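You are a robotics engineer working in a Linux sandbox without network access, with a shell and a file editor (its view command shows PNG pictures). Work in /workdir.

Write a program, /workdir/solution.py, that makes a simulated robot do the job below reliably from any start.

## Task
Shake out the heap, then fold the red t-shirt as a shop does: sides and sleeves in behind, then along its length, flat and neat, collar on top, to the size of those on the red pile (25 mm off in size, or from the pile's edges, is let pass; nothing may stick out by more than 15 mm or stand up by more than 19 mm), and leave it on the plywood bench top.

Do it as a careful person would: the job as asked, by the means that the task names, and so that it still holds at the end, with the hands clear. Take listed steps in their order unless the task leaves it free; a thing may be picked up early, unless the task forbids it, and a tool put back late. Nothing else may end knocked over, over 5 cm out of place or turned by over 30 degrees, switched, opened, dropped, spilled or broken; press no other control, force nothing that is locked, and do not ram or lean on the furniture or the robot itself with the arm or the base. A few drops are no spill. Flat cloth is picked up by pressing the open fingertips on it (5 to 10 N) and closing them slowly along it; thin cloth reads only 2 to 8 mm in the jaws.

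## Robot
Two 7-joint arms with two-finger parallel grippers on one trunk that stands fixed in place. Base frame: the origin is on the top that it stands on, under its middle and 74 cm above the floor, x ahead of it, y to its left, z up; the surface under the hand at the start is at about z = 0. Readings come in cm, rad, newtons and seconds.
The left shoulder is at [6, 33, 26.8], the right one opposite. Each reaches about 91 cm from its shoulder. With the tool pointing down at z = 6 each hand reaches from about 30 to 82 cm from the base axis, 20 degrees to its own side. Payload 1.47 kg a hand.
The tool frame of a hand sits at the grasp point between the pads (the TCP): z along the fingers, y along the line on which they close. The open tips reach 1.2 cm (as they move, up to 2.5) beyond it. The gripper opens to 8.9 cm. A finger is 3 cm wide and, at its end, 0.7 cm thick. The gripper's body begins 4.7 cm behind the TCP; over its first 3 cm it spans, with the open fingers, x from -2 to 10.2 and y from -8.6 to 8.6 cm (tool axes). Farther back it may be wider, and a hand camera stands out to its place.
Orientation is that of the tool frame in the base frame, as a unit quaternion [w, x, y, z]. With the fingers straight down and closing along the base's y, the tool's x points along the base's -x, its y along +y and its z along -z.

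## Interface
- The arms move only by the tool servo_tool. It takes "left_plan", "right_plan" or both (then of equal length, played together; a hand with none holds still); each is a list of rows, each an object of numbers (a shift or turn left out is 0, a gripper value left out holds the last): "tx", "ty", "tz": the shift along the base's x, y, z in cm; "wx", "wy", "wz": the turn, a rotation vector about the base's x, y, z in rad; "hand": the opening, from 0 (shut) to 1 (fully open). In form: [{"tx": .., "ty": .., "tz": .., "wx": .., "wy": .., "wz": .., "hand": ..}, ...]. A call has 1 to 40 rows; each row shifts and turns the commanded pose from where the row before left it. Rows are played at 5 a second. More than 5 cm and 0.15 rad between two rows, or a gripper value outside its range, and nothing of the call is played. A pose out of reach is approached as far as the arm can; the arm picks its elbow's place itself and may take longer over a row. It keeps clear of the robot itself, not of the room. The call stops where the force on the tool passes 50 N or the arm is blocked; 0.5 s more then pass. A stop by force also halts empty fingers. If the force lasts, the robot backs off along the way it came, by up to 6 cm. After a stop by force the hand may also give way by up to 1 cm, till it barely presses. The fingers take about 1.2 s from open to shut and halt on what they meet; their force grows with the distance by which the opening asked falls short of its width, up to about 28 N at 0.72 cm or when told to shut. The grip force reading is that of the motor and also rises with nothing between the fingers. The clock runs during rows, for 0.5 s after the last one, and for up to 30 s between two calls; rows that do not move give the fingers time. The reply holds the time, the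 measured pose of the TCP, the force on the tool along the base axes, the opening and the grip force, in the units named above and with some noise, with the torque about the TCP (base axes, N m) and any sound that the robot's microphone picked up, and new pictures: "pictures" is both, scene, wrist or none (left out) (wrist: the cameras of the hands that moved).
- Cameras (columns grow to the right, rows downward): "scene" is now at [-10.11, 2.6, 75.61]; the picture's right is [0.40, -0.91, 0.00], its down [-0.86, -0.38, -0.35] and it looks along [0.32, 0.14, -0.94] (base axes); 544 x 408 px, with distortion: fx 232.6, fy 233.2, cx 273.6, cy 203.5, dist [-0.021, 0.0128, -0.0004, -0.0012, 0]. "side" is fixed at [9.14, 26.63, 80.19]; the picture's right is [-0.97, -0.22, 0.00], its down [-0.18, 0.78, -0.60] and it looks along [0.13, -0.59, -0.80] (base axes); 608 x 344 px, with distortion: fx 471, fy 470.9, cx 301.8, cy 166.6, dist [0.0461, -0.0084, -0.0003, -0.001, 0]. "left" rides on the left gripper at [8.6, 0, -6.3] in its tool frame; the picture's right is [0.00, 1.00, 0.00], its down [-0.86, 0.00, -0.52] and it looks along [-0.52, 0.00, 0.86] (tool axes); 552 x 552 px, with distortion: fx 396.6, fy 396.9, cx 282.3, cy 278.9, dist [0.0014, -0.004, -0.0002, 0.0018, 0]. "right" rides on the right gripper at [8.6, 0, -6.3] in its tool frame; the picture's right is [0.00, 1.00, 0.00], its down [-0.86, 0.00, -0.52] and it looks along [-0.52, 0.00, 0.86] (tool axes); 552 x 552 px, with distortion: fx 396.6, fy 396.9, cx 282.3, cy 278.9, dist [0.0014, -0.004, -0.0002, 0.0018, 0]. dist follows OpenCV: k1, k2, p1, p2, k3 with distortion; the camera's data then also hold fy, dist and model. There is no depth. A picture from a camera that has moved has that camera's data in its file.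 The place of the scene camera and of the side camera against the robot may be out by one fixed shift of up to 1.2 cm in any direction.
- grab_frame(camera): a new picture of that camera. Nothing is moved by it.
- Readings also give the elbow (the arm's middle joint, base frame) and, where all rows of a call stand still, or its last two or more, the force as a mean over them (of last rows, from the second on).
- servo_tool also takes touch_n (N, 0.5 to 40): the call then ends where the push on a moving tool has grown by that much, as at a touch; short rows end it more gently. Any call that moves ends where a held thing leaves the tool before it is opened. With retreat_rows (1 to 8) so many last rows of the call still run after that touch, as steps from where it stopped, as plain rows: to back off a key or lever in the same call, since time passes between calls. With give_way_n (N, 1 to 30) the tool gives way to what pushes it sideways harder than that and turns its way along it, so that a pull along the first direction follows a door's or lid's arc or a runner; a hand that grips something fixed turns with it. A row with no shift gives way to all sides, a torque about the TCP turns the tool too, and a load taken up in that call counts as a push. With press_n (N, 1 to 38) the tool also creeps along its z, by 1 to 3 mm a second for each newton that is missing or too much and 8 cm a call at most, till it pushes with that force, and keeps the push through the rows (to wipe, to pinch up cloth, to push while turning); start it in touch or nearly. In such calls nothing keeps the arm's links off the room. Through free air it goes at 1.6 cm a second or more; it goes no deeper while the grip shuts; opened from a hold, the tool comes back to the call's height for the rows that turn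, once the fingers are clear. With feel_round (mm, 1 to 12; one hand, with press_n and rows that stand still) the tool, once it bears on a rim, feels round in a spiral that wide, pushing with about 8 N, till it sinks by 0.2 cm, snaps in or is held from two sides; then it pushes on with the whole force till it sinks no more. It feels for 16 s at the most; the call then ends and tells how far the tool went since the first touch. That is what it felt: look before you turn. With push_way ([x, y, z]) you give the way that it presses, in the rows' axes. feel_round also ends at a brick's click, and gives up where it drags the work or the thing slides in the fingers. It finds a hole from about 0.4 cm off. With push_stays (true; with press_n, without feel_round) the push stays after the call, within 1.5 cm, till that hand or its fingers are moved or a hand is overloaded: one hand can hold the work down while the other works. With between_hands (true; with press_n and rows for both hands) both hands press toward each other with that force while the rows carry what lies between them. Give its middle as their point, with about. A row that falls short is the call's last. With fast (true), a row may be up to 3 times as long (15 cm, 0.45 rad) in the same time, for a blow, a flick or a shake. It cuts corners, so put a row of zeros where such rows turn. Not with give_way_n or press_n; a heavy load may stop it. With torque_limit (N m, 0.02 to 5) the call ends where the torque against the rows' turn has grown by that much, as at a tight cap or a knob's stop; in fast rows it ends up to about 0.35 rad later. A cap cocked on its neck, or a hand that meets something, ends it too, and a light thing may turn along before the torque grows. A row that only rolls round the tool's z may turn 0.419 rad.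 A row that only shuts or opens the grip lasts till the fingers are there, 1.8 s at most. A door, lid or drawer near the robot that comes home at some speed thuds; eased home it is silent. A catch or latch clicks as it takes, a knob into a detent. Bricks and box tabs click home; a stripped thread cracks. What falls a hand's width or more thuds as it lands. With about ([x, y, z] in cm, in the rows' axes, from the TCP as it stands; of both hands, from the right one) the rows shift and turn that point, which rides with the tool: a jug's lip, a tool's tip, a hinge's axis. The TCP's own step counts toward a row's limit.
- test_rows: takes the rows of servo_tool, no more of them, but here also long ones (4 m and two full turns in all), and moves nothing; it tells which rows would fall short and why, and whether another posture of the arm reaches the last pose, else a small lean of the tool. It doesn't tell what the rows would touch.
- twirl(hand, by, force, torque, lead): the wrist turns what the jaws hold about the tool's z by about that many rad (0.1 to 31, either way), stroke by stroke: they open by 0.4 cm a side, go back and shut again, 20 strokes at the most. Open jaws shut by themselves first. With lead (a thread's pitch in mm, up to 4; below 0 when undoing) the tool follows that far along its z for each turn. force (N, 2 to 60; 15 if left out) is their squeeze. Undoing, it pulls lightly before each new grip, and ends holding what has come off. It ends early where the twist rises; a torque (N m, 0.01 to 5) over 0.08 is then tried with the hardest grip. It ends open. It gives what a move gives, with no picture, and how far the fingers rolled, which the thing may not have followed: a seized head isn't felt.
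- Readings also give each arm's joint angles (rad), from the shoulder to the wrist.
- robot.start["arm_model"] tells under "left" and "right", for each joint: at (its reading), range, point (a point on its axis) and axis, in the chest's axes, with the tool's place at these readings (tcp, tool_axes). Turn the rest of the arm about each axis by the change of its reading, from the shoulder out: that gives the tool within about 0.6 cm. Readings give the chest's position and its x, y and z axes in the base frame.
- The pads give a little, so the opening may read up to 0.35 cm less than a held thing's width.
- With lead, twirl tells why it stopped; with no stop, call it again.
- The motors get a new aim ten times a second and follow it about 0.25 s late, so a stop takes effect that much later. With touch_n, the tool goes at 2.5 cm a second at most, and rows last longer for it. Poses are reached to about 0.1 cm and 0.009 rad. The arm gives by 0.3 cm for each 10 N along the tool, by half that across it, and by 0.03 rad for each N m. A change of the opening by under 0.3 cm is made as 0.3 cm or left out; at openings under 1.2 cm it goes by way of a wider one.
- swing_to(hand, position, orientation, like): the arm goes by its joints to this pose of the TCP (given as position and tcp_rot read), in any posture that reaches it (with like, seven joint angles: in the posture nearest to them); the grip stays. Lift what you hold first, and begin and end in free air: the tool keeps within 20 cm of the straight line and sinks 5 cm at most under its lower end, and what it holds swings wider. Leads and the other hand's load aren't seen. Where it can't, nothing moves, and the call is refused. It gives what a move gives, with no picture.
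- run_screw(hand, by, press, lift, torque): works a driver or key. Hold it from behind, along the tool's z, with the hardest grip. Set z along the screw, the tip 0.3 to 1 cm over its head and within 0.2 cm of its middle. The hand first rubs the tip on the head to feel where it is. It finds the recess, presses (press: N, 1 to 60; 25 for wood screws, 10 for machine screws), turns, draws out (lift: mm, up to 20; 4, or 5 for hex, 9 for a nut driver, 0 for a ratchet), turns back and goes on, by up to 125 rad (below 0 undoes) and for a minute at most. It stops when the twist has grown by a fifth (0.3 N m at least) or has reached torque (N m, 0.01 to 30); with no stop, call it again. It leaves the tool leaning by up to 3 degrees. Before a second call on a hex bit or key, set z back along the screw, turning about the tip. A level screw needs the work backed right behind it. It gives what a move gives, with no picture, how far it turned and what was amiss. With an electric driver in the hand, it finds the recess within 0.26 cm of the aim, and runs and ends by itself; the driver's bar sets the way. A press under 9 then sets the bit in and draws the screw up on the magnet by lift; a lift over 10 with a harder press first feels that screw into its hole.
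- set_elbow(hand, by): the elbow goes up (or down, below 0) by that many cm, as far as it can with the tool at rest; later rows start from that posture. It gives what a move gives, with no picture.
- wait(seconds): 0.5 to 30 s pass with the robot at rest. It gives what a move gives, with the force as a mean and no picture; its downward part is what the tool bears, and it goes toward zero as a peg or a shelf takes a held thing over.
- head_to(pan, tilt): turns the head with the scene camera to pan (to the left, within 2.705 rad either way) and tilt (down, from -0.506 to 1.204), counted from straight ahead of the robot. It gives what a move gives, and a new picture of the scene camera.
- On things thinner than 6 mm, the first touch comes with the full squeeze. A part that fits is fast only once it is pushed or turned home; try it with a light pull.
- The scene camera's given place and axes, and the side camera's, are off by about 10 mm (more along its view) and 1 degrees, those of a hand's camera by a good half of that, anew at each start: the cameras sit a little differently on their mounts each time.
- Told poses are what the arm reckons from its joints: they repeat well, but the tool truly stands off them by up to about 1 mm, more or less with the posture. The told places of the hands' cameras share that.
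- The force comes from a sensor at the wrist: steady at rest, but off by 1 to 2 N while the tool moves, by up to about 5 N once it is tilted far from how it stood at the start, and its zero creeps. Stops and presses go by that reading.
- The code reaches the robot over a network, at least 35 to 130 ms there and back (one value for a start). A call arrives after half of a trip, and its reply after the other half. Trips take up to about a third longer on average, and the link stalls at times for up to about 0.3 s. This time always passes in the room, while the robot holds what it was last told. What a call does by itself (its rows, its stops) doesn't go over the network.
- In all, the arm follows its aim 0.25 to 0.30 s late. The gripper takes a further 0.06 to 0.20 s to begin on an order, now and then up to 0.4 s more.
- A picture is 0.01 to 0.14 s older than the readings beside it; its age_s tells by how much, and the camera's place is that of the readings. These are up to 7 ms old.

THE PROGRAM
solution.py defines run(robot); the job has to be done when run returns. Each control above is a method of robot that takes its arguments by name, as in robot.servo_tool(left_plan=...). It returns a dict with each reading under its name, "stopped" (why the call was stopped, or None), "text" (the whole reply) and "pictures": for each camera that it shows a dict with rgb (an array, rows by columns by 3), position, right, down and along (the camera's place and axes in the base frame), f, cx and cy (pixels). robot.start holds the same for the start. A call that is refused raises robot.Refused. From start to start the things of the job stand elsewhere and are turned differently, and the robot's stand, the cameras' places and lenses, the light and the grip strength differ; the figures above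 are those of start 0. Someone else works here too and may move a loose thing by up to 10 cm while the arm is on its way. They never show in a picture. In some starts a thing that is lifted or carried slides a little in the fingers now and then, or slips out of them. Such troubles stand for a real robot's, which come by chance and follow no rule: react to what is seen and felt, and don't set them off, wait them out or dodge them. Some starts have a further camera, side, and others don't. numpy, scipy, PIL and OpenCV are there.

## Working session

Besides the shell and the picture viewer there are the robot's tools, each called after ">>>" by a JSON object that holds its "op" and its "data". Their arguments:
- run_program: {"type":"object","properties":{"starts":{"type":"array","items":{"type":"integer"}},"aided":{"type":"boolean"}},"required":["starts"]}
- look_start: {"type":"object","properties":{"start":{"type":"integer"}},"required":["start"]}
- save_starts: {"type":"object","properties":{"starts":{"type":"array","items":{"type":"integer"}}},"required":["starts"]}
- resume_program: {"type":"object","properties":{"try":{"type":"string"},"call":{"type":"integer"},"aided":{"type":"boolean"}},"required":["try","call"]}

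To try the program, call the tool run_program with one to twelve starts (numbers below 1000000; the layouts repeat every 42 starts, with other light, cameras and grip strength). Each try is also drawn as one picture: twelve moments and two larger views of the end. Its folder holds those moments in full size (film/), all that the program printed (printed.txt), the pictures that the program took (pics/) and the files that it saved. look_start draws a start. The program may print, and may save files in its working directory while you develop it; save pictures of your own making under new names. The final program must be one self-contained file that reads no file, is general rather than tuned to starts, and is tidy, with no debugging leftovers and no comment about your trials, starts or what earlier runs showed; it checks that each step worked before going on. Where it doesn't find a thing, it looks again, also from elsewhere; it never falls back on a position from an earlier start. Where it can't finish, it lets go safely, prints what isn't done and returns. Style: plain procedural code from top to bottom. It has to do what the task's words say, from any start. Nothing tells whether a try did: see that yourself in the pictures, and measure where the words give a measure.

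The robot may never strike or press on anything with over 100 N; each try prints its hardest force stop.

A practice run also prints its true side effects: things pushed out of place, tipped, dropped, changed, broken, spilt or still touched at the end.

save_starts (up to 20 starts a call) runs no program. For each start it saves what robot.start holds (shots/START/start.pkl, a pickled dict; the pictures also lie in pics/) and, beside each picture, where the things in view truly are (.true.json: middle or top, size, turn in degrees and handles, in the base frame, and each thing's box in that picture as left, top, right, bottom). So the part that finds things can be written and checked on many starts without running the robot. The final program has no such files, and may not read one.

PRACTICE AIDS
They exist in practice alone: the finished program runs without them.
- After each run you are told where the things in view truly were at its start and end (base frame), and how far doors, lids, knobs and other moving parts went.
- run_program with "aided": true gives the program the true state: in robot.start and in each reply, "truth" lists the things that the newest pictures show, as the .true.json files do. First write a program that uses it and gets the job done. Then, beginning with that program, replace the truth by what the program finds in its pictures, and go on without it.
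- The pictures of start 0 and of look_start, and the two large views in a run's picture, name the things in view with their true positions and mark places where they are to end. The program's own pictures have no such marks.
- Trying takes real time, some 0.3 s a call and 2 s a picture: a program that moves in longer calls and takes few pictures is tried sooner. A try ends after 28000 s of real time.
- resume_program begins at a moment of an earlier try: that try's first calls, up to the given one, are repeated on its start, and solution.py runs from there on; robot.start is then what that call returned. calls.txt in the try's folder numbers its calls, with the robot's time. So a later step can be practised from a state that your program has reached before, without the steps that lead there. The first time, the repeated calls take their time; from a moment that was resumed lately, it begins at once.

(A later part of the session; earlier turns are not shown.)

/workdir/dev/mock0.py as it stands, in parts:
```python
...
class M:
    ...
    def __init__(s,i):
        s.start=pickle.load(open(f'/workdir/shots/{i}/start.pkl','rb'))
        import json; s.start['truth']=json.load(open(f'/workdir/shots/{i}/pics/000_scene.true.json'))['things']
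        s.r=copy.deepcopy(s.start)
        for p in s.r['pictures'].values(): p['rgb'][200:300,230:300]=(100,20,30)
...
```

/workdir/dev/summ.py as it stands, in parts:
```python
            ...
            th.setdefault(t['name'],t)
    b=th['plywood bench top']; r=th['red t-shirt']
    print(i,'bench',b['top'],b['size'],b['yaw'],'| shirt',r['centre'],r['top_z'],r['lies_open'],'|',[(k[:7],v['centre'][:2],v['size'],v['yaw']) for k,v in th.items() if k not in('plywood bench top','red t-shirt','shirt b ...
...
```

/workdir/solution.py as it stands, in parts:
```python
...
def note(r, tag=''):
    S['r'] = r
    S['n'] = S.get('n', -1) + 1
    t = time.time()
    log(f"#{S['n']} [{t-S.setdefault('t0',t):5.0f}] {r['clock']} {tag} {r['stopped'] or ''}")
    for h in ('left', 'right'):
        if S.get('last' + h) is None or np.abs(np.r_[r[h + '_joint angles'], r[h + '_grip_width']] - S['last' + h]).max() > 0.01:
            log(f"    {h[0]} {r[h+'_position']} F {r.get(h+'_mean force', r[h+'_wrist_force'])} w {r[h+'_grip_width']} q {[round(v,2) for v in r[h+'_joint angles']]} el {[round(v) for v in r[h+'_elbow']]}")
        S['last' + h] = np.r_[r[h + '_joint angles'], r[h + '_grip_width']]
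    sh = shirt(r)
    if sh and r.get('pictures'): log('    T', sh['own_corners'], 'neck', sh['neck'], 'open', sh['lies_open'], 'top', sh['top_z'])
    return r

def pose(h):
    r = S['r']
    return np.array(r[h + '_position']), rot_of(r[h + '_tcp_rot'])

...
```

View /workdir/dev/t.png

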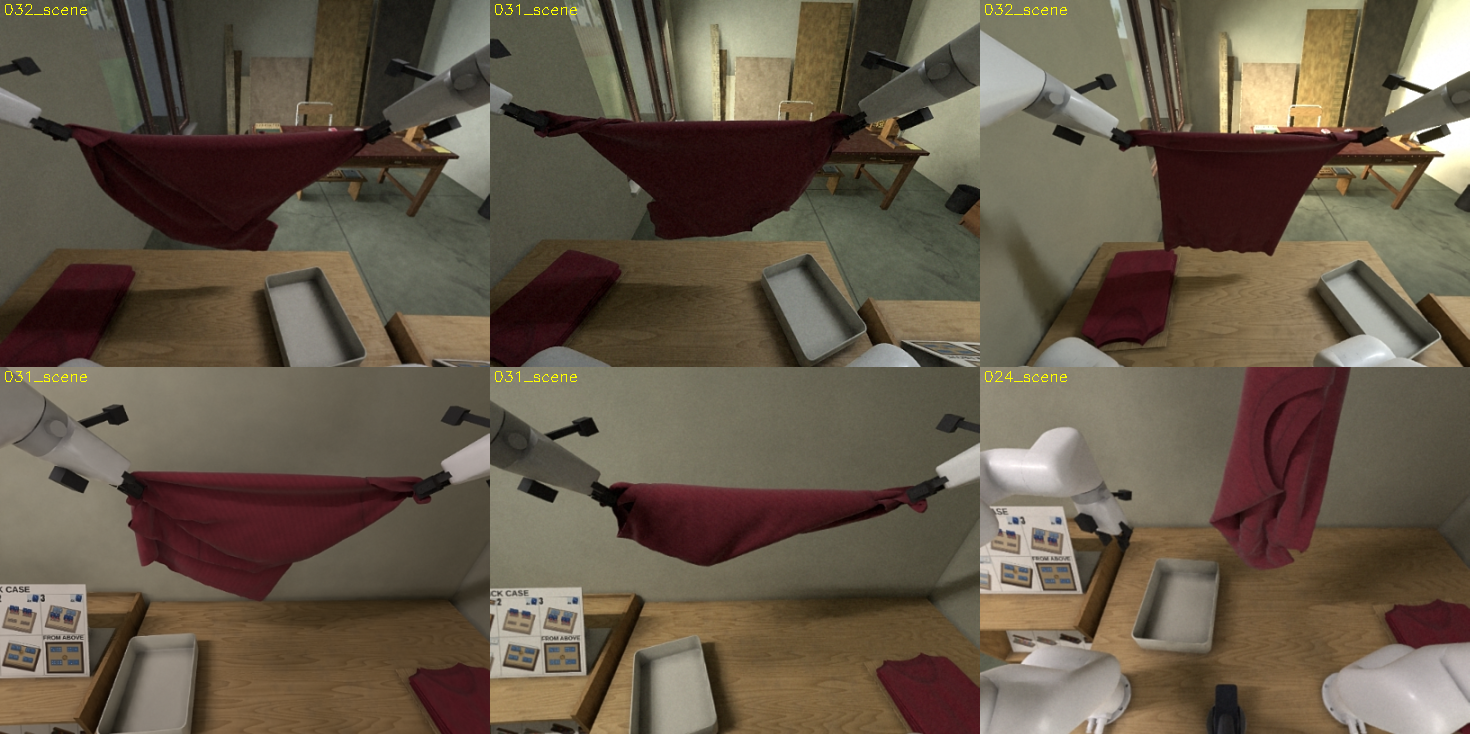

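```bash
mkdir -p /workdir/dev/p && cd /workdir/dev/p && cat > 0_head.py <<'E'
"""Shake out the red t-shirt and fold it to the size of the shirts on the red pile.

Lengths are in cm, places in the base frame.
"""
import cv2
import numpy as np
from scipy.spatial.transform import Rotation

HANDS = ("left", "right")
SIDE = {"left": 1, "right": -1}
OTHER = {"left": "right", "right": "left"}
UP = np.array([0.0, 0.0, 1.0])
FULL_OPENING = 8.88

NOW = {}    # the robot's latest readings
ROOM = {}   # what is known of the bench and the things on it


class Mishap(Exception):
    """A step did not work; the text says how."""


def unit(v):
    return v / (np.linalg.norm(v, axis=-1, keepdims=True) + 1e-9)


def dot(a, b):
    return (a * b).sum(-1)


def over(v):
    return np.maximum(v, 0.0)


def angle(a, b):
    return np.degrees(np.arccos(np.clip(dot(unit(np.asarray(a, float)), unit(np.asarray(b, float))), -1, 1)))


def at_height(p, z):
    return np.array([p[0], p[1], z], float)

E
cat > 1_arms.py <<'E'

# ---------------------------------------------------------------- choosing poses

def tool_axes(yaw, tilt, roll):
    """The fingers lean by tilt toward the heading yaw; at roll 0 the camera is on that side."""
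    angles = np.stack(np.broadcast_arrays(yaw, 180.0 - tilt, roll + 180.0), -1).reshape(-1, 3)
    return Rotation.from_euler("ZYZ", angles, degrees=True).as_matrix()


AXES = np.concatenate([tool_axes(np.arange(0, 360, 5), 0, 0),
                       tool_axes(*np.meshgrid(np.arange(0, 360, 10), np.arange(10, 111, 10), np.arange(0, 360, 15)))])
CAMERA_SIDE, JAW_LINE, FINGERS = AXES[:, :, 0], AXES[:, :, 1], AXES[:, :, 2]
HAND_BALLS = np.array([[0, 0, -0.5], [0, 4, -6], [0, -4, -6], [0, 0, -12], [0, 0, -18], [-6, 0, -11], [10, 0, -8]])
BALL_RADII = np.array([7.0, 7.0, 8.0, 6.5, 6.5, 6.0, 5.5, 1.5, 3.0, 3.0, 5.0, 5.0, 3.0, 3.5])


def posture(hand, p, R):
    """For tool poses with the elbow up: balls that cover the arm, how far it is stretched, and the wrist's joints."""
    shoulder = np.array([6.0, 33.0 * SIDE[hand], 26.8])
    upper_arm, forearm = 29.77, 35.12
    along = R[..., 2]
    flange = p - 24.65 * along
    fore, offset = unit(p - shoulder) - 0.5 * UP, 0.0
    for _ in range(8):
        offset = unit(offset + 2.0 * unit(fore - dot(fore, along)[..., None] * along))
        wrist = flange - 7.6 * offset
        span = np.linalg.norm(wrist - shoulder, axis=-1)
        out = unit((wrist - shoulder) * [1, 1, 0])
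        s = np.clip(span, 8.0, upper_arm + forearm - 0.04)
        rise = np.arcsin((wrist - shoulder)[..., 2] / span)
        rise = rise + np.arccos((upper_arm ** 2 + s * s - forearm ** 2) / (2 * upper_arm * s))
        pitch = rise - np.arccos((s * s - upper_arm ** 2 - forearm ** 2) / (2 * upper_arm * forearm)) - 0.2225
        fore = np.cos(pitch)[..., None] * out + np.sin(pitch)[..., None] * UP
    elbow = shoulder + upper_arm * (np.cos(rise)[..., None] * out + np.sin(rise)[..., None] * UP)
    hinge, across = np.cross(along, offset), np.cross(out, UP)
    sense = -SIDE[hand]
    joints = np.stack([sense * np.arctan2(out[..., 1], out[..., 0]), np.pi / 2 - rise - 0.1773, 0 * rise,
                       rise - pitch + 0.1775, sense * np.arctan2(dot(np.cross(across, hinge), fore), dot(across, hinge)),
                       np.arccos(np.clip(dot(fore, along), -1, 1)),
                       sense * np.arctan2(dot(np.cross(offset, R[..., 0]), along), dot(offset, R[..., 0]))], -1)
    links = [shoulder + t * (elbow - shoulder) for t in (0.3, 0.65, 1)] + [elbow + t * (wrist - elbow) for t in (0.35, 0.7, 1)]
    gripper = np.asarray(p)[..., None, :] + HAND_BALLS @ np.swapaxes(R, -1, -2)
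    return np.concatenate([np.stack(links + [flange], -2), gripper], -2), span, joints


def strain(hand, p, R, other=None):
    """How far tool poses go beyond the arm's easy range, or into the room, the things on the bench or the other arm."""
    balls, span, joints = posture(hand, p, R)
    radii = BALL_RADII[:, None]
    cost = (over(ROOM["low"] + radii - balls) + over(balls + radii - ROOM["high"])).sum((-1, -2))
    for low, high in ROOM["boxes"].values():
        cost += over(BALL_RADII - np.linalg.norm(over(low - balls) + over(balls - high), axis=-1))[..., 3:].sum(-1)
    if other is not None:
        gaps = np.linalg.norm(balls[..., None, :] - posture(OTHER[hand], *other)[0], axis=-1) - radii - BALL_RADII
        cost += over(3.0 - gaps.min((-1, -2)))
    cost += over(span - 63.5) + over(21.0 - span)
    return cost + 10 * (over(abs(joints[..., [0, 4, 6]]) - [2.2, 2.2, 2.7]).sum(-1) + over(abs(joints[..., 5] - 1.3) - 1.0))


def choose_pose(hand, point, dislike, offset=(0, 0, 0), other=None):
    """The pose that brings the tool's point offset to point. dislike rates each of AXES, in degrees."""
    best = np.argsort(dislike)[:1200]
    R = AXES[best]
    p = np.asarray(point, float) - R @ np.asarray(offset, float)
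    roll = posture(hand, p, R)[2][:, 6]
    cost = dislike[best] + 25 * strain(hand, p, R, other) + 4 * abs(roll - NOW[hand + "_joint angles"][6]) + 2 * abs(roll)
    return p[cost.argmin()], R[cost.argmin()]


def off_line(directions, line):
    return 90 - abs(90 - angle(directions, line))


def easy_pose(hand, point, other=None):
    """A pose with the fingers as far down as is easy and the camera on the side away from the shoulder."""
    out = unit((np.asarray(point) - [6.0, 33.0 * SIDE[hand], 0.0]) * [1, 1, 0])
    return choose_pose(hand, point, 0.5 * angle(FINGERS, -UP) + off_line(JAW_LINE, np.cross(out, UP)), other=other)


def rest_pose(hand):
    return easy_pose(hand, (42.0, 31.0 * SIDE[hand], 34.0))


# ---------------------------------------------------------------- moving

def pose(hand):
    w, x, y, z = NOW[hand + "_tcp_rot"]
    return np.array(NOW[hand + "_position"], float), Rotation.from_quat([x, y, z, w]).as_matrix()


def path(hand, start, goal, n):
    """n + 1 poses on a straight line. The tool rolls the way that keeps the last joint within its range."""
    t = np.linspace(0, 1, n + 1)[:, None]
    p = start[0] + t * (goal[0] - start[0])
    lean = unit(np.cross(start[1][:, 2], goal[1][:, 2])) * np.radians(angle(start[1][:, 2], goal[1][:, 2]))
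    leaning = Rotation.from_rotvec(t * lean).as_matrix() @ start[1]
    rest = leaning[-1].T @ goal[1]
    roll = np.arctan2(rest[1, 0], rest[0, 0])
    ways = [leaning @ Rotation.from_rotvec(t * UP * r).as_matrix() for r in (roll, roll - np.copysign(2 * np.pi, roll))]
    if n > 12 and abs(np.unwrap(posture(hand, p, ways[0])[2][:, 6])[-1]) > np.pi and abs(roll) > 0.5:
        return p, ways[1]
    return p, ways[0]


def leg_rows(at, leg):
    """The rows that take the hands from the poses at to those of the leg."""
    fine = {hand: path(hand, at[hand], leg.get(hand, at[hand]), 120) for hand in at}
    n = leg.get("rows", 1)
    for p, R in fine.values():
        turn = Rotation.from_matrix(R[1:] @ R[:-1].swapaxes(1, 2)).magnitude().sum()
        n = max(n, int(np.ceil(np.linalg.norm(p[-1] - p[0]) / leg.get("step", 9.0))), int(np.ceil(turn / 0.33)))
    picks = np.linspace(0, 120, n + 1)
    rows = {}
    for hand, (p, R) in fine.items():
        R = R[picks.round().astype(int)]
        turns = Rotation.from_matrix(R[1:] @ R[:-1].swapaxes(1, 2)).as_rotvec()
        rows[hand] = [dict(zip(("tx", "ty", "tz", "wx", "wy", "wz"), map(float, np.r_[(p[-1] - p[0]) / n, w]))) for w in turns]
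        if hand in leg.get("open", {}):
            rows[hand][0]["hand"] = float(leg["open"][hand] / FULL_OPENING)
    return rows


def move(robot, *legs, **options):
    """Play legs one after the other and return the new pictures.

    A leg holds a pose under each moving hand's name, and may hold "open" (opening by hand), "step" (cm a row) and
    "rows" (their least number).
    """
    at = {hand: pose(hand) for hand in HANDS if any(hand in leg or hand in leg.get("open", {}) for leg in legs)}
    plans = {hand: [] for hand in at}
    for leg in legs:
        for hand, rows in leg_rows(at, leg).items():
            plans[hand] += rows
            at[hand] = leg.get(hand, at[hand])
    count = max(map(len, plans.values()))
    pictures = options.pop("pictures", "none")
    for first in range(0, count, 40):
        part = {hand + "_plan": rows[first:first + 40] for hand, rows in plans.items()}
        fast = any(np.linalg.norm([row["tx"], row["ty"], row["tz"]]) > 4.99
                   or np.linalg.norm([row["wx"], row["wy"], row["wz"]]) > 0.149 for rows in part.values() for row in rows)
        NOW.update(robot.servo_tool(**part, **options, fast=fast, pictures=pictures if first + 40 >= count else "none"))
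        if NOW["stopped"] and not ("touch_n" in options and "as much as was asked" in NOW["stopped"]):
            raise Mishap("a move was " + NOW["stopped"].split(";")[0])
    return NOW["pictures"]


def shifted(hand, by):
    p, R = pose(hand)
    return p + by, R


def holds(hand):
    return 0.1 < NOW[hand + "_grip_width"] < 2.5 and NOW[hand + "_grasp_force"] > 8


def unwind(robot):
    """Bring both arms into the elbow-up posture, with the wrists in the middle of their range."""
    for hand in sorted(HANDS, key=lambda hand: -SIDE[hand] * pose(hand)[0][1], reverse=True):
        p, R = rest_pose(hand)
        x, y, z, w = Rotation.from_matrix(R).as_quat().tolist()
        NOW.update(robot.swing_to(hand=hand, position=p.tolist(), orientation=[w, x, y, z], like=posture(hand, p, R)[2].tolist()))

E
cat > 2_eyes.py <<'E'

# ---------------------------------------------------------------- seeing

CELL = 0.25   # size of a cell in maps of the bench, whose rows run along x and columns along y
MAP_X, MAP_Y = np.arange(-10, 90, CELL), np.arange(-110, 110, CELL)
LENS = np.array([8.6, 0.0, -6.3])             # a hand camera's place in its tool frame
GAZE = AXES @ np.array([-0.33, 0.0, 0.94])    # the middle of what it sees beside the fingers


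def camera_axes(picture):
    return np.array([picture["right"], picture["down"], picture["along"]], float)


def camera_matrix(picture):
    return np.array([[picture["f"], 0, picture["cx"]], [0, picture.get("fy", picture["f"]), picture["cy"]], [0, 0, 1.0]])


def project(picture, points):
    seen = (np.asarray(points, float) - picture["position"]) @ camera_axes(picture).T
    x, y = (np.clip(seen[..., k] / np.maximum(seen[..., 2], 1e-3), -2, 2) for k in (0, 1))
    k1, k2, p1, p2, k3 = picture.get("dist", np.zeros(5))
    r2 = x * x + y * y
    gain = 1 + r2 * (k1 + r2 * (k2 + r2 * k3))
    bent = np.stack([x * gain + 2 * p1 * x * y + p2 * (r2 + 2 * x * x), y * gain + p1 * (r2 + 2 * y * y) + 2 * p2 * x * y], -1)
    K = camera_matrix(picture)
    return bent * [K[0, 0], K[1, 1]] + K[:2, 2]


def rays(picture, pixels):
    flat = cv2.undistortPoints(np.asarray(pixels, float).reshape(-1, 1, 2), camera_matrix(picture),
                               np.asarray(picture.get("dist", np.zeros(5)), float)).reshape(-1, 2)
    return unit(np.c_[flat, np.ones(len(flat))] @ camera_axes(picture))


def view_pose(hand, eye, target, other=None):
    return choose_pose(hand, eye, 2 * angle(GAZE, np.subtract(target, eye)), LENS, other)

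E
cat > ../devhead.py <<'E'
import time as _time, sys as _sys
np.set_printoptions(suppress=True, precision=1, linewidth=200)
DEV = {'n': 0, 'last': {}, 'truth': {}}
def log(*a):
    with open('log.txt', 'a') as f:
        print(*a, file=f)
def truth(name='red t-shirt'):
    for k, v in DEV['truth'].items():
        if k.startswith(name): return v
def _note(r, tag):
    t = _time.time()
    log(f"#{DEV['n']} [{t-DEV.setdefault('t0',t):5.0f}] {r.get('clock')} {tag} {r.get('stopped') or ''} {'SOUND '+str([l for l in r['text'].splitlines() if 'sound' in l or 'heard' in l]) if ('sound' in r['text'] or 'heard' in r['text']) else ''}")
    DEV['n'] += 1
    for h in HANDS:
        if h + '_position' not in r: continue
        v = np.r_[r[h + '_joint angles'], r[h + '_grip_width']]
        if h not in DEV['last'] or np.abs(v - DEV['last'][h]).max() > 0.01:
            log(f"    {h[0]} {r[h+'_position']} F {r.get(h+'_mean force', r[h+'_wrist_force'])} w {r[h+'_grip_width']}/{r[h+'_grasp_force']} q {[round(v,1) for v in r[h+'_joint angles']]} el {[round(v) for v in r[h+'_elbow']]}")
        DEV['last'][h] = v
    if r.get('pictures'):
        for th in r.get('truth', []):
            DEV['truth'][th['name']] = th
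            if th['name'] == 'red t-shirt': log('    T', th['own_corners'], 'neck', th['neck'], 'open', th['lies_open'], 'top', th['top_z'], {k: v for k, v in th.items() if k not in ('name', 'own_corners', 'neck', 'lies_open', 'top_z', 'box', 'corners', 'centre')} or '')
            if th['name'].startswith('washing') and th['centre'] != DEV.get('basket'):
                DEV['basket'] = th['centre']; log('    B', th['centre'], th['yaw'], 'tilt', th['tilt'])
class Logged:
    def __init__(s, robot):
        s._r = robot; s.start = robot.start; s.Refused = robot.Refused
        _note(robot.start, 'start')
    def __getattr__(s, name):
        f = getattr(s._r, name)
        def call(**k):
            fr = _sys._getframe(1); names = []
            while fr and fr.f_code.co_name != 'run' and len(names) < 4:
                names.append(fr.f_code.co_name); fr = fr.f_back
            n = len(k.get('left_plan') or k.get('right_plan') or [])
            try: r = f(**k)
            except s.Refused as e:
                log('REFUSED', name, names, e); raise
            _note(r, f"{name if name != 'servo_tool' else str(n)+'rows'} {'<'.join(x for x in names if x != 'move')}")
            return r
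        return call
E
cat > ../x_survey.py <<'E'

def survey_views(robot):
    views = []
    for eye, target in (((36, 22, 56), (40, 10, 0)), ((30, 34, 56), (32, 50, 0)), ((40, 34, 56), (40, 78, 0)), ((45, 22, 56), (66, 22, 0))):
        leg = {hand: view_pose(hand, np.multiply(eye, [1, SIDE[hand], 1]), np.multiply(target, [1, SIDE[hand], 1])) for hand in HANDS}
        views += move(robot, dict(leg, open=dict.fromkeys(HANDS, 0.0)), pictures='wrist').values()
    return views

def run(robot):
    robot = Logged(robot)
    NOW.update(robot.start)
    ROOM.update(low=np.array([-17., -52, 0]), high=np.array([62., 48, 200]), boxes={'pole': (np.array([-12., -4, 0]), np.array([6., 4, 80]))})
    unwind(robot)
    survey_views(robot)
    for pan in (-0.6, 0.6):
        NOW.update(robot.head_to(pan=pan, tilt=0.9))
    b, p, bench, sh = truth('washing'), truth('folded'), truth('plywood'), truth()
    log(b, p, bench)
    ROOM['low'][1], ROOM['high'][1], ROOM['high'][0] = bench['top'][1] - 79, bench['top'][1] + 79, bench['top'][0] + 38
    c, pc = np.array(b['centre'][:2]), np.array(p['centre'][:2])
    hand = 'right' if c[1] + pc[1] < 0 else 'left'
    move(robot, {h: view_pose(h, at_height(c + [0, 5], 50), at_height(c, 5)) if h == hand else rest_pose(h) for h in HANDS}, pictures='wrist')
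    move(robot, {hand: view_pose(hand, at_height(c + [0, -7], 40), at_height(c, 5))}, pictures='wrist')
    move(robot, {hand: view_pose(hand, at_height(pc + [12, 8], 55), at_height(pc, 5))}, pictures='wrist')
    move(robot, {hand: view_pose(hand, at_height(pc + [12, -8], 55), at_height(pc, 5))}, pictures='wrist')
    yaw = np.radians(b['yaw'])
    across = np.array([-np.sin(yaw), np.cos(yaw), 0])
    xv = ROOM['high'][0] - 20
    way = np.array([[*c, 6.5], [*c, 8.5], [xv, c[1], 14 if xv > 45 else 23], [xv, pc[1], 14 if xv > 45 else 23], [*pc, 14], [*pc, 12]])
    best = None
    for s in (1, -1):
        for r in (1, -1):
            R = np.array([np.cross(r * across, -UP), r * across, -UP]).T
            k = strain(hand, way + s * 11.0 * across, np.broadcast_to(R, (len(way), 3, 3))).sum()
            log('  option', s, r, k)
            if best is None or k < best[0]: best = k, way + s * 11.0 * across, R
    _, way, R = best
    move(robot, {hand: (way[0] + 20 * UP, R), 'open': {hand: 5.0}})
    move(robot, {hand: (way[0], R), 'step': 4}, pictures='wrist')
    move(robot, {'open': {hand: 0}})
    move(robot, {hand: (way[1], R), 'step': 1}, {hand: (way[2], R), 'step': 4}, {'rows': 2}, pictures='both')
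    move(robot, *[{hand: (w, R), 'step': 4.5} for w in way[3:]], pictures='both')
    move(robot, {hand: shifted(hand, -2 * UP), 'step': 0.5}, touch_n=5)
    move(robot, {'open': {hand: 5.0}})
    top = pose(hand)
    move(robot, {hand: shifted(hand, 15 * UP)})
    move(robot, {hand: view_pose(hand, at_height(pc + [6, 0], 55), at_height(pc, 10))}, pictures='wrist')
    move(robot, {hand: (top[0] + 15 * UP, R)}, {hand: top, 'step': 4})
    move(robot, {'open': {hand: 0}})
    move(robot, *[{hand: (w, R), 'step': 4.5} for w in way[4:0:-1]], {hand: (way[0] + 0.8 * UP, R), 'step': 2})
    move(robot, {hand: shifted(hand, -2 * UP), 'step': 0.5}, touch_n=5)
    move(robot, {'open': {hand: 5.0}})
    move(robot, {hand: shifted(hand, 20 * UP)}, pictures='both')
E
cd /workdir; cat > dev/mock.py <<'E'
"""kinematic mock: python3 dev/mock.py START  (catches exceptions, reports strain)"""
import pickle, os, copy, sys, json, glob
src=open('/workdir/solution.py').read(); os.makedirs('/tmp/mock',exist_ok=True); os.chdir('/tmp/mock')
if os.path.exists('log.txt'): os.remove('log.txt')
exec(src)
class M:
    class Refused(Exception): pass
    def __init__(s,i):
        s.start=pickle.load(open(f'/workdir/shots/{i}/start.pkl','rb'))
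        th={}
        for f in glob.glob(f'/workdir/shots/{i}/pics/*.true.json'):
            for t in json.load(open(f))['things']: th[t['name']]=t
        if not any(k.startswith('folded') for k in th):
            b=th['plywood bench top']['top']; th['folded']={'name':'folded','centre':[20,b[1]-40,3.7] if b[0]>25 else [36,b[1]+38,3.7],'yaw':90,'size':[28.6,37.2,2]}
        s.start['truth']=list(th.values())
        s.r=copy.deepcopy(s.start); s.worst=0
    def out(s): return s.r
    def put(s,h,p,R):
        x,y,z,w=Rotation.from_matrix(R).as_quat()
        s.r[h+'_position']=np.round(p,2).tolist(); s.r[h+'_tcp_rot']=[w,x,y,z]
        b,sp,q=posture(h,np.array(p),R); s.r[h+'_joint angles']=q.tolist(); s.r[h+'_elbow']=b[2].tolist()
    def get(s,h):
        w,x,y,z=s.r[h+'_tcp_rot']; return np.array(s.r[h+'_position']),Rotation.from_quat([x,y,z,w]).as_matrix()
    def swing_to(s,hand,position,orientation,like=None):
        w,x,y,z=orientation; s.put(hand,position,Rotation.from_quat([x,y,z,w]).as_matrix()); return s.out()
    def head_to(s,**k): return s.out()
    def wait(s,**k): return s.out()
    def grab_frame(s,camera): return s.out()
    def servo_tool(s,left_plan=None,right_plan=None,fast=False,**k):
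        plans={h:pl for h,pl in (('left',left_plan),('right',right_plan)) if pl}
        n=len(left_plan or right_plan); assert 1<=n<=40
        assert not (fast and 'press_n' in k)
        worst={h:(0,0) for h in plans}; jump={h:0 for h in plans}
        for i in range(n):
            for h,pl in plans.items():
                row=pl[i]; p,R=s.get(h); q0=np.array(s.r[h+'_joint angles'])
                d=np.array([row.get(a,0) for a in('tx','ty','tz')]);w=np.array([row.get(a,0) for a in('wx','wy','wz')])
                assert np.linalg.norm(d)<=(15 if fast else 5) and np.linalg.norm(w)<=(.45 if fast else .15),(d,w)
                s.put(h,p+d,Rotation.from_rotvec(w).as_matrix()@R)
                jump[h]=max(jump[h],np.abs(np.array(s.r[h+'_joint angles'])-q0).max())
                if 'hand' in row:
                    assert 0<=row['hand']<=1
                    s.r[h+'_grip_width']=max(row['hand']*8.88,0.4); s.r[h+'_grasp_force']=25 if row['hand']<0.04 else 0
            for h in plans: worst[h]=max(worst[h],(round(float(strain(h,*s.get(h),s.get(OTHER[h]))),1),i))
        s.r['clock']=round(s.r['clock']+0.2*n+0.6,1)
        for h in plans:
            if worst[h][0]>1.0 or jump[h]>1.0: log('  !!',h,'strain',worst[h],'of',n,'jump',round(jump[h],1))
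        return s.out()
if __name__=='__main__':
    if len(sys.argv)>2: exec(open(sys.argv[2]).read())
    run(M(int(sys.argv[1])))
E
cat dev/p/0_head.py dev/devhead.py dev/p/1_arms.py dev/p/2_eyes.py dev/x_survey.py > solution.py; time python3 dev/mock.py 1; cut -c1-170 /tmp/mock/log.txt | grep -v "  T \|  B "
```

```text
#0 [    0] 0.0 start  
    l [39.05, -2.77, 33.5] F [0.0, 0.0, 0.0] w 8.88/0.0 q [0.7, 0.0, 0.2, 1.7, -0.0, 1.4, -2.3] el [10, 29, 56]
    r [46.3, -44.35, 23.16] F [0.0, 0.0, 0.0] w 8.88/0.1 q [-1.2, -0.3, 0.9, 2.2, 0.2, 1.1, 2.7] el [8, -27, 56]
#1 [    0] 0.0 swing_to unwind  
    l [42.0, 31.0, 34.0] F [0.0, 0.0, 0.0] w 8.88/0.0 q [0.1, -0.4, 0.0, 2.1, 0.0, 1.4, -0.0] el [-1, 33, 56]
#2 [    0] 0.0 swing_to unwind  
    r [42.0, -31.0, 34.0] F [0.0, 0.0, 0.0] w 8.88/0.1 q [0.1, -0.4, 0.0, 2.1, 0.0, 1.4, -0.0] el [-1, -33, 56]
#3 [    0] 1.4 4rows survey_views  
    l [34.52, 26.04, 46.24] F [0.0, 0.0, 0.0] w 0.4/25 q [-0.2, -0.7, 0.0, 2.1, 0.5, 1.7, -1.3] el [-9, 30, 53]
    r [34.52, -26.04, 46.24] F [0.0, 0.0, 0.0] w 0.4/25 q [-0.2, -0.7, 0.0, 2.1, 0.5, 1.7, -1.3] el [-9, -30, 53]
#4 [    0] 2.8 4rows survey_views  
    l [34.4, 40.8, 49.04] F [0.0, 0.0, 0.0] w 0.4/25 q [-0.2, -0.3, 0.0, 1.6, -0.1, 2.1, -2.5] el [2, 32, 56]
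    r [28.2, -41.88, 49.04] F [0.0, 0.0, 0.0] w 0.4/25 q [-0.5, -0.7, 0.0, 1.9, 0.1, 1.8, -1.7] el [-8, -25, 52]
#5 [    0] 3.8 2rows survey_views  
    l [44.66, 42.56, 51.66] F [0.0, 0.0, 0.0] w 0.4/25 q [0.1, 0.1, 0.0, 1.1, -0.5, 2.2, -2.5] el [14, 32, 55]
    r [40.0, -44.24, 53.02] F [0.0, 0.0, 0.0] w 0.4/25 q [-0.1, -0.3, 0.0, 1.5, -0.4, 1.9, -1.8] el [3, -33, 56]
#6 [    0] 5.4 5rows survey_views  
    l [47.31, 28.01, 47.51] F [0.0, 0.0, 0.0] w 0.4/25 q [-0.1, -0.5, 0.0, 1.9, 0.4, 1.3, -1.6] el [-2, 32, 55]
    r [47.3, -28.04, 47.52] F [0.0, 0.0, 0.0] w 0.4/25 q [-0.1, -0.5, 0.0, 1.9, 0.4, 1.3, -1.6] el [-2, -32, 55]
#7 [    0] 5.4 head_to   
#8 [    0] 5.4 head_to   
{'name': 'washing basket', 'centre': [34.3, 27.9, 4.3], 'size': [30.0, 23.0, 8.5], 'yaw': -176.0, 'tilt': 0, 'foot_top_z': [0.0, 8.5], 'box': [467, -6, 568, 282]} {'name'
  !! left strain (7.5, 6) of 7 jump 0.2
  !! right strain (7.5, 6) of 7 jump 0.5
#9 [    0] 7.4 7rows   
    l [41.99, 31.02, 34.0] F [0.0, 0.0, 0.0] w 0.4/25 q [0.1, -0.4, 0.0, 2.1, -0.0, 1.4, -0.0] el [-1, 33, 56]
    r [30.5, 28.17, 41.22] F [0.0, 0.0, 0.0] w 0.4/25 q [1.3, 0.5, 0.0, 0.9, -0.2, 1.5, 0.5] el [12, -14, 49]
  !! right strain (4.7, 0) of 2 jump 0.8
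#10 [    0] 8.4 2rows   
    r [30.82, 17.87, 30.4] F [0.0, 0.0, 0.0] w 0.4/25 q [1.1, -0.1, 0.0, 2.1, 0.1, 0.6, 0.1] el [8, -30, 56]
  !! right strain (3.4, 5) of 9 jump 0.3
#11 [    0] 10.8 9rows   
    r [28.66, -58.27, 46.96] F [0.0, 0.0, 0.0] w 0.4/25 q [-0.7, -0.6, 0.0, 2.0, -0.2, 1.5, -0.1] el [-4, -25, 54]
#12 [    0] 11.8 2rows   
    r [30.42, -70.25, 48.04] F [0.0, 0.0, 0.0] w 0.4/25 q [-0.9, -0.1, 0.0, 1.4, -0.2, 1.7, 0.1] el [8, -36, 56]
  option 1 1 0.0
  option 1 -1 0.0
  option -1 1 26.88364031562078
  option -1 -1 26.88364031562078
#13 [    0] 14.4 10rows   
    r [35.02, 16.95, 26.54] F [0.0, 0.0, 0.0] w 5.0/0 q [1.0, 0.4, 0.0, 1.5, 0.0, 1.3, 1.0] el [14, -20, 52]
#14 [    0] 16.2 6rows   
    r [35.08, 16.95, 6.5] F [0.0, 0.0, 0.0] w 5.0/0 q [1.0, 0.6, 0.0, 1.8, -0.0, 0.8, 1.0] el [16, -16, 49]
#15 [    0] 17.0 1rows   
    r [35.08, 16.95, 6.5] F [0.0, 0.0, 0.0] w 0.4/25 q [1.0, 0.6, 0.0, 1.8, -0.0, 0.8, 1.0] el [16, -16, 49]
#16 [    0] 19.6 10rows   
    r [52.78, 16.92, 14.01] F [0.0, 0.0, 0.0] w 0.4/25 q [0.8, 0.9, 0.0, 1.0, 0.0, 1.3, 0.7] el [24, -14, 42]
#17 [    0] 26.2 30rows   
    r [24.08, -79.66, 12.01] F [0.0, 0.0, 0.0] w 0.4/25 q [-1.2, 0.2, 0.0, 2.1, -0.0, 0.8, -1.3] el [10, -44, 54]
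#18 [    0] 27.6 4rows   
    r [24.08, -79.66, 10.01] F [0.0, 0.0, 0.0] w 0.4/25 q [-1.2, 0.3, 0.0, 2.1, -0.0, 0.8, -1.3] el [11, -45, 54]
#19 [    0] 28.4 1rows   
    r [24.08, -79.66, 10.01] F [0.0, 0.0, 0.0] w 5.0/0 q [-1.2, 0.3, 0.0, 2.1, -0.0, 0.8, -1.3] el [11, -45, 54]
#20 [    0] 29.4 2rows   
    r [24.08, -79.66, 25.01] F [0.0, 0.0, 0.0] w 5.0/0 q [-1.2, 0.1, 0.0, 1.9, -0.0, 1.2, -1.3] el [9, -40, 56]
#21 [    0] 30.6 3rows   
    r [21.92, -68.71, 47.3] F [0.0, 0.0, 0.0] w 5.0/0 q [-1.3, -0.2, 0.0, 1.6, 0.2, 1.7, -1.2] el [5, -31, 57]
#22 [    0] 32.6 7rows   
    r [24.08, -79.66, 10.01] F [0.0, 0.0, 0.0] w 5.0/0 q [-1.2, 0.3, 0.0, 2.1, -0.0, 0.8, -1.3] el [11, -45, 54]
#23 [    0] 33.4 1rows   
    r [24.08, -79.66, 10.01] F [0.0, 0.0, 0.0] w 0.4/25 q [-1.2, 0.3, 0.0, 2.1, -0.0, 0.8, -1.3] el [11, -45, 54]
#24 [    0] 41.2 36rows   
    r [35.07, 16.91, 7.3] F [0.0, 0.0, 0.0] w 0.4/25 q [1.0, 0.5, 0.0, 1.8, 0.0, 0.8, 1.0] el [16, -16, 49]
#25 [    0] 42.6 4rows   
    r [35.07, 16.91, 5.3] F [0.0, 0.0, 0.0] w 0.4/25 q [1.0, 0.6, 0.0, 1.8, 0.0, 0.8, 1.0] el [16, -15, 49]
#26 [    0] 43.4 1rows   
    r [35.07, 16.91, 5.3] F [0.0, 0.0, 0.0] w 5.0/0 q [1.0, 0.6, 0.0, 1.8, 0.0, 0.8, 1.0] el [16, -15, 49]
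#27 [    0] 44.6 3rows   
    r [35.07, 16.91, 25.31] F [0.0, 0.0, 0.0] w 5.0/0 q [1.0, 0.4, 0.0, 1.5, 0.0, 1.3, 1.0] el [14, -20, 52]
real	0m0.778s
user	0m0.862s
sys	0m0.031s
```

```bash
cd /workdir; python3 - <<'E'
s=open('dev/x_survey.py').read()
s=s.replace("""    move(robot, {h: view_pose(h, at_height(c + [0, 5], 50), at_height(c, 5)) if h == hand else rest_pose(h) for h in HANDS}, pictures='wrist')
    move(robot, {hand: view_pose(hand, at_height(c + [0, -7], 40), at_height(c, 5))}, pictures='wrist')
    move(robot, {hand: view_pose(hand, at_height(pc + [12, 8], 55), at_height(pc, 5))}, pictures='wrist')
    move(robot, {hand: view_pose(hand, at_height(pc + [12, -8], 55), at_height(pc, 5))}, pictures='wrist')
""","""    near = 'left' if c[1] > pc[1] else 'right'
    for dy, z in ((6, 45), (-6, 45)):
        move(robot, {near: view_pose(near, at_height(c + [0, dy], z), at_height(c, 5)), OTHER[near]: view_pose(OTHER[near], at_height(pc + [6, 1.5 * dy], 55), at_height(pc, 5))}, pictures='wrist')
    move(robot, {h: easy_pose(h, (36, 40 * SIDE[h], 58)) for h in HANDS})
""")
open('dev/x_survey.py','w').write(s)
E
cat dev/p/0_head.py dev/devhead.py dev/p/1_arms.py dev/p/2_eyes.py dev/x_survey.py > solution.py; for s in 1 2 17 21 6 11 23 25; do python3 dev/mock.py $s; echo == $s; grep -A1 '!!' /tmp/mock/log.txt | cut -c1-100; done
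```

```text
== 1
== 2
== 17
== 21
== 6
== 11
  !! left strain (3.9, 10) of 23 jump 6.1
#16 [    0] 23.0 23rows   
--
  !! left strain (3.9, 11) of 28 jump 6.1
#23 [    0] 36.4 28rows   
== 23
  !! right strain (4.3, 5) of 23 jump 6.1
#16 [    0] 22.8 23rows   
--
  !! right strain (4.3, 16) of 29 jump 6.1
#23 [    0] 36.8 29rows   
== 25
  !! right strain (2.0, 2) of 4 jump 0.3
#9 [    0] 6.8 4rows   
--
  !! right strain (3.8, 6) of 25 jump 6.1
#16 [    0] 22.8 25rows   
--
  !! right strain (1.7, 1) of 2 jump 0.4
#19 [    0] 26.0 2rows   
--
  !! right strain (4.5, 5) of 7 jump 0.3
#20 [    0] 28.0 7rows   
--
  !! right strain (4.5, 0) of 11 jump 0.3
#21 [    0] 30.8 11rows   
--
  !! right strain (3.8, 17) of 30 jump 6.1
#23 [    0] 38.2 30rows   
```

```bash
cd /workdir; sed -i 's/k = strain(hand, way + s \* 11.0 \* across, np.broadcast_to(R, (len(way), 3, 3))).sum()/RR = np.broadcast_to(R, (len(way), 3, 3)); k = strain(hand, way + s * 11.0 * across, RR).sum() + 0.1 * abs(posture(hand, way + s * 11.0 * across, RR)[2][:, 6]).max()/' dev/x_survey.py
cat dev/p/0_head.py dev/devhead.py dev/p/1_arms.py dev/p/2_eyes.py dev/x_survey.py > solution.py; for s in 11 23 25; do python3 dev/mock.py $s; echo == $s; grep -A1 '!!' /tmp/mock/log.txt | cut -c1-100; done
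```

```text
== 11
== 23
== 25
  !! right strain (2.0, 2) of 4 jump 0.3
#9 [    0] 6.8 4rows   
--
  !! right strain (2.2, 20) of 25 jump 0.5
#16 [    0] 22.0 25rows   
--
  !! right strain (1.6, 1) of 2 jump 0.4
#19 [    0] 25.2 2rows   
--
  !! right strain (3.9, 4) of 5 jump 0.3
#20 [    0] 26.8 5rows   
--
  !! right strain (1.9, 0) of 9 jump 0.3
#21 [    0] 29.2 9rows   
--
  !! right strain (2.2, 3) of 30 jump 0.5
#23 [    0] 36.6 30rows   
```

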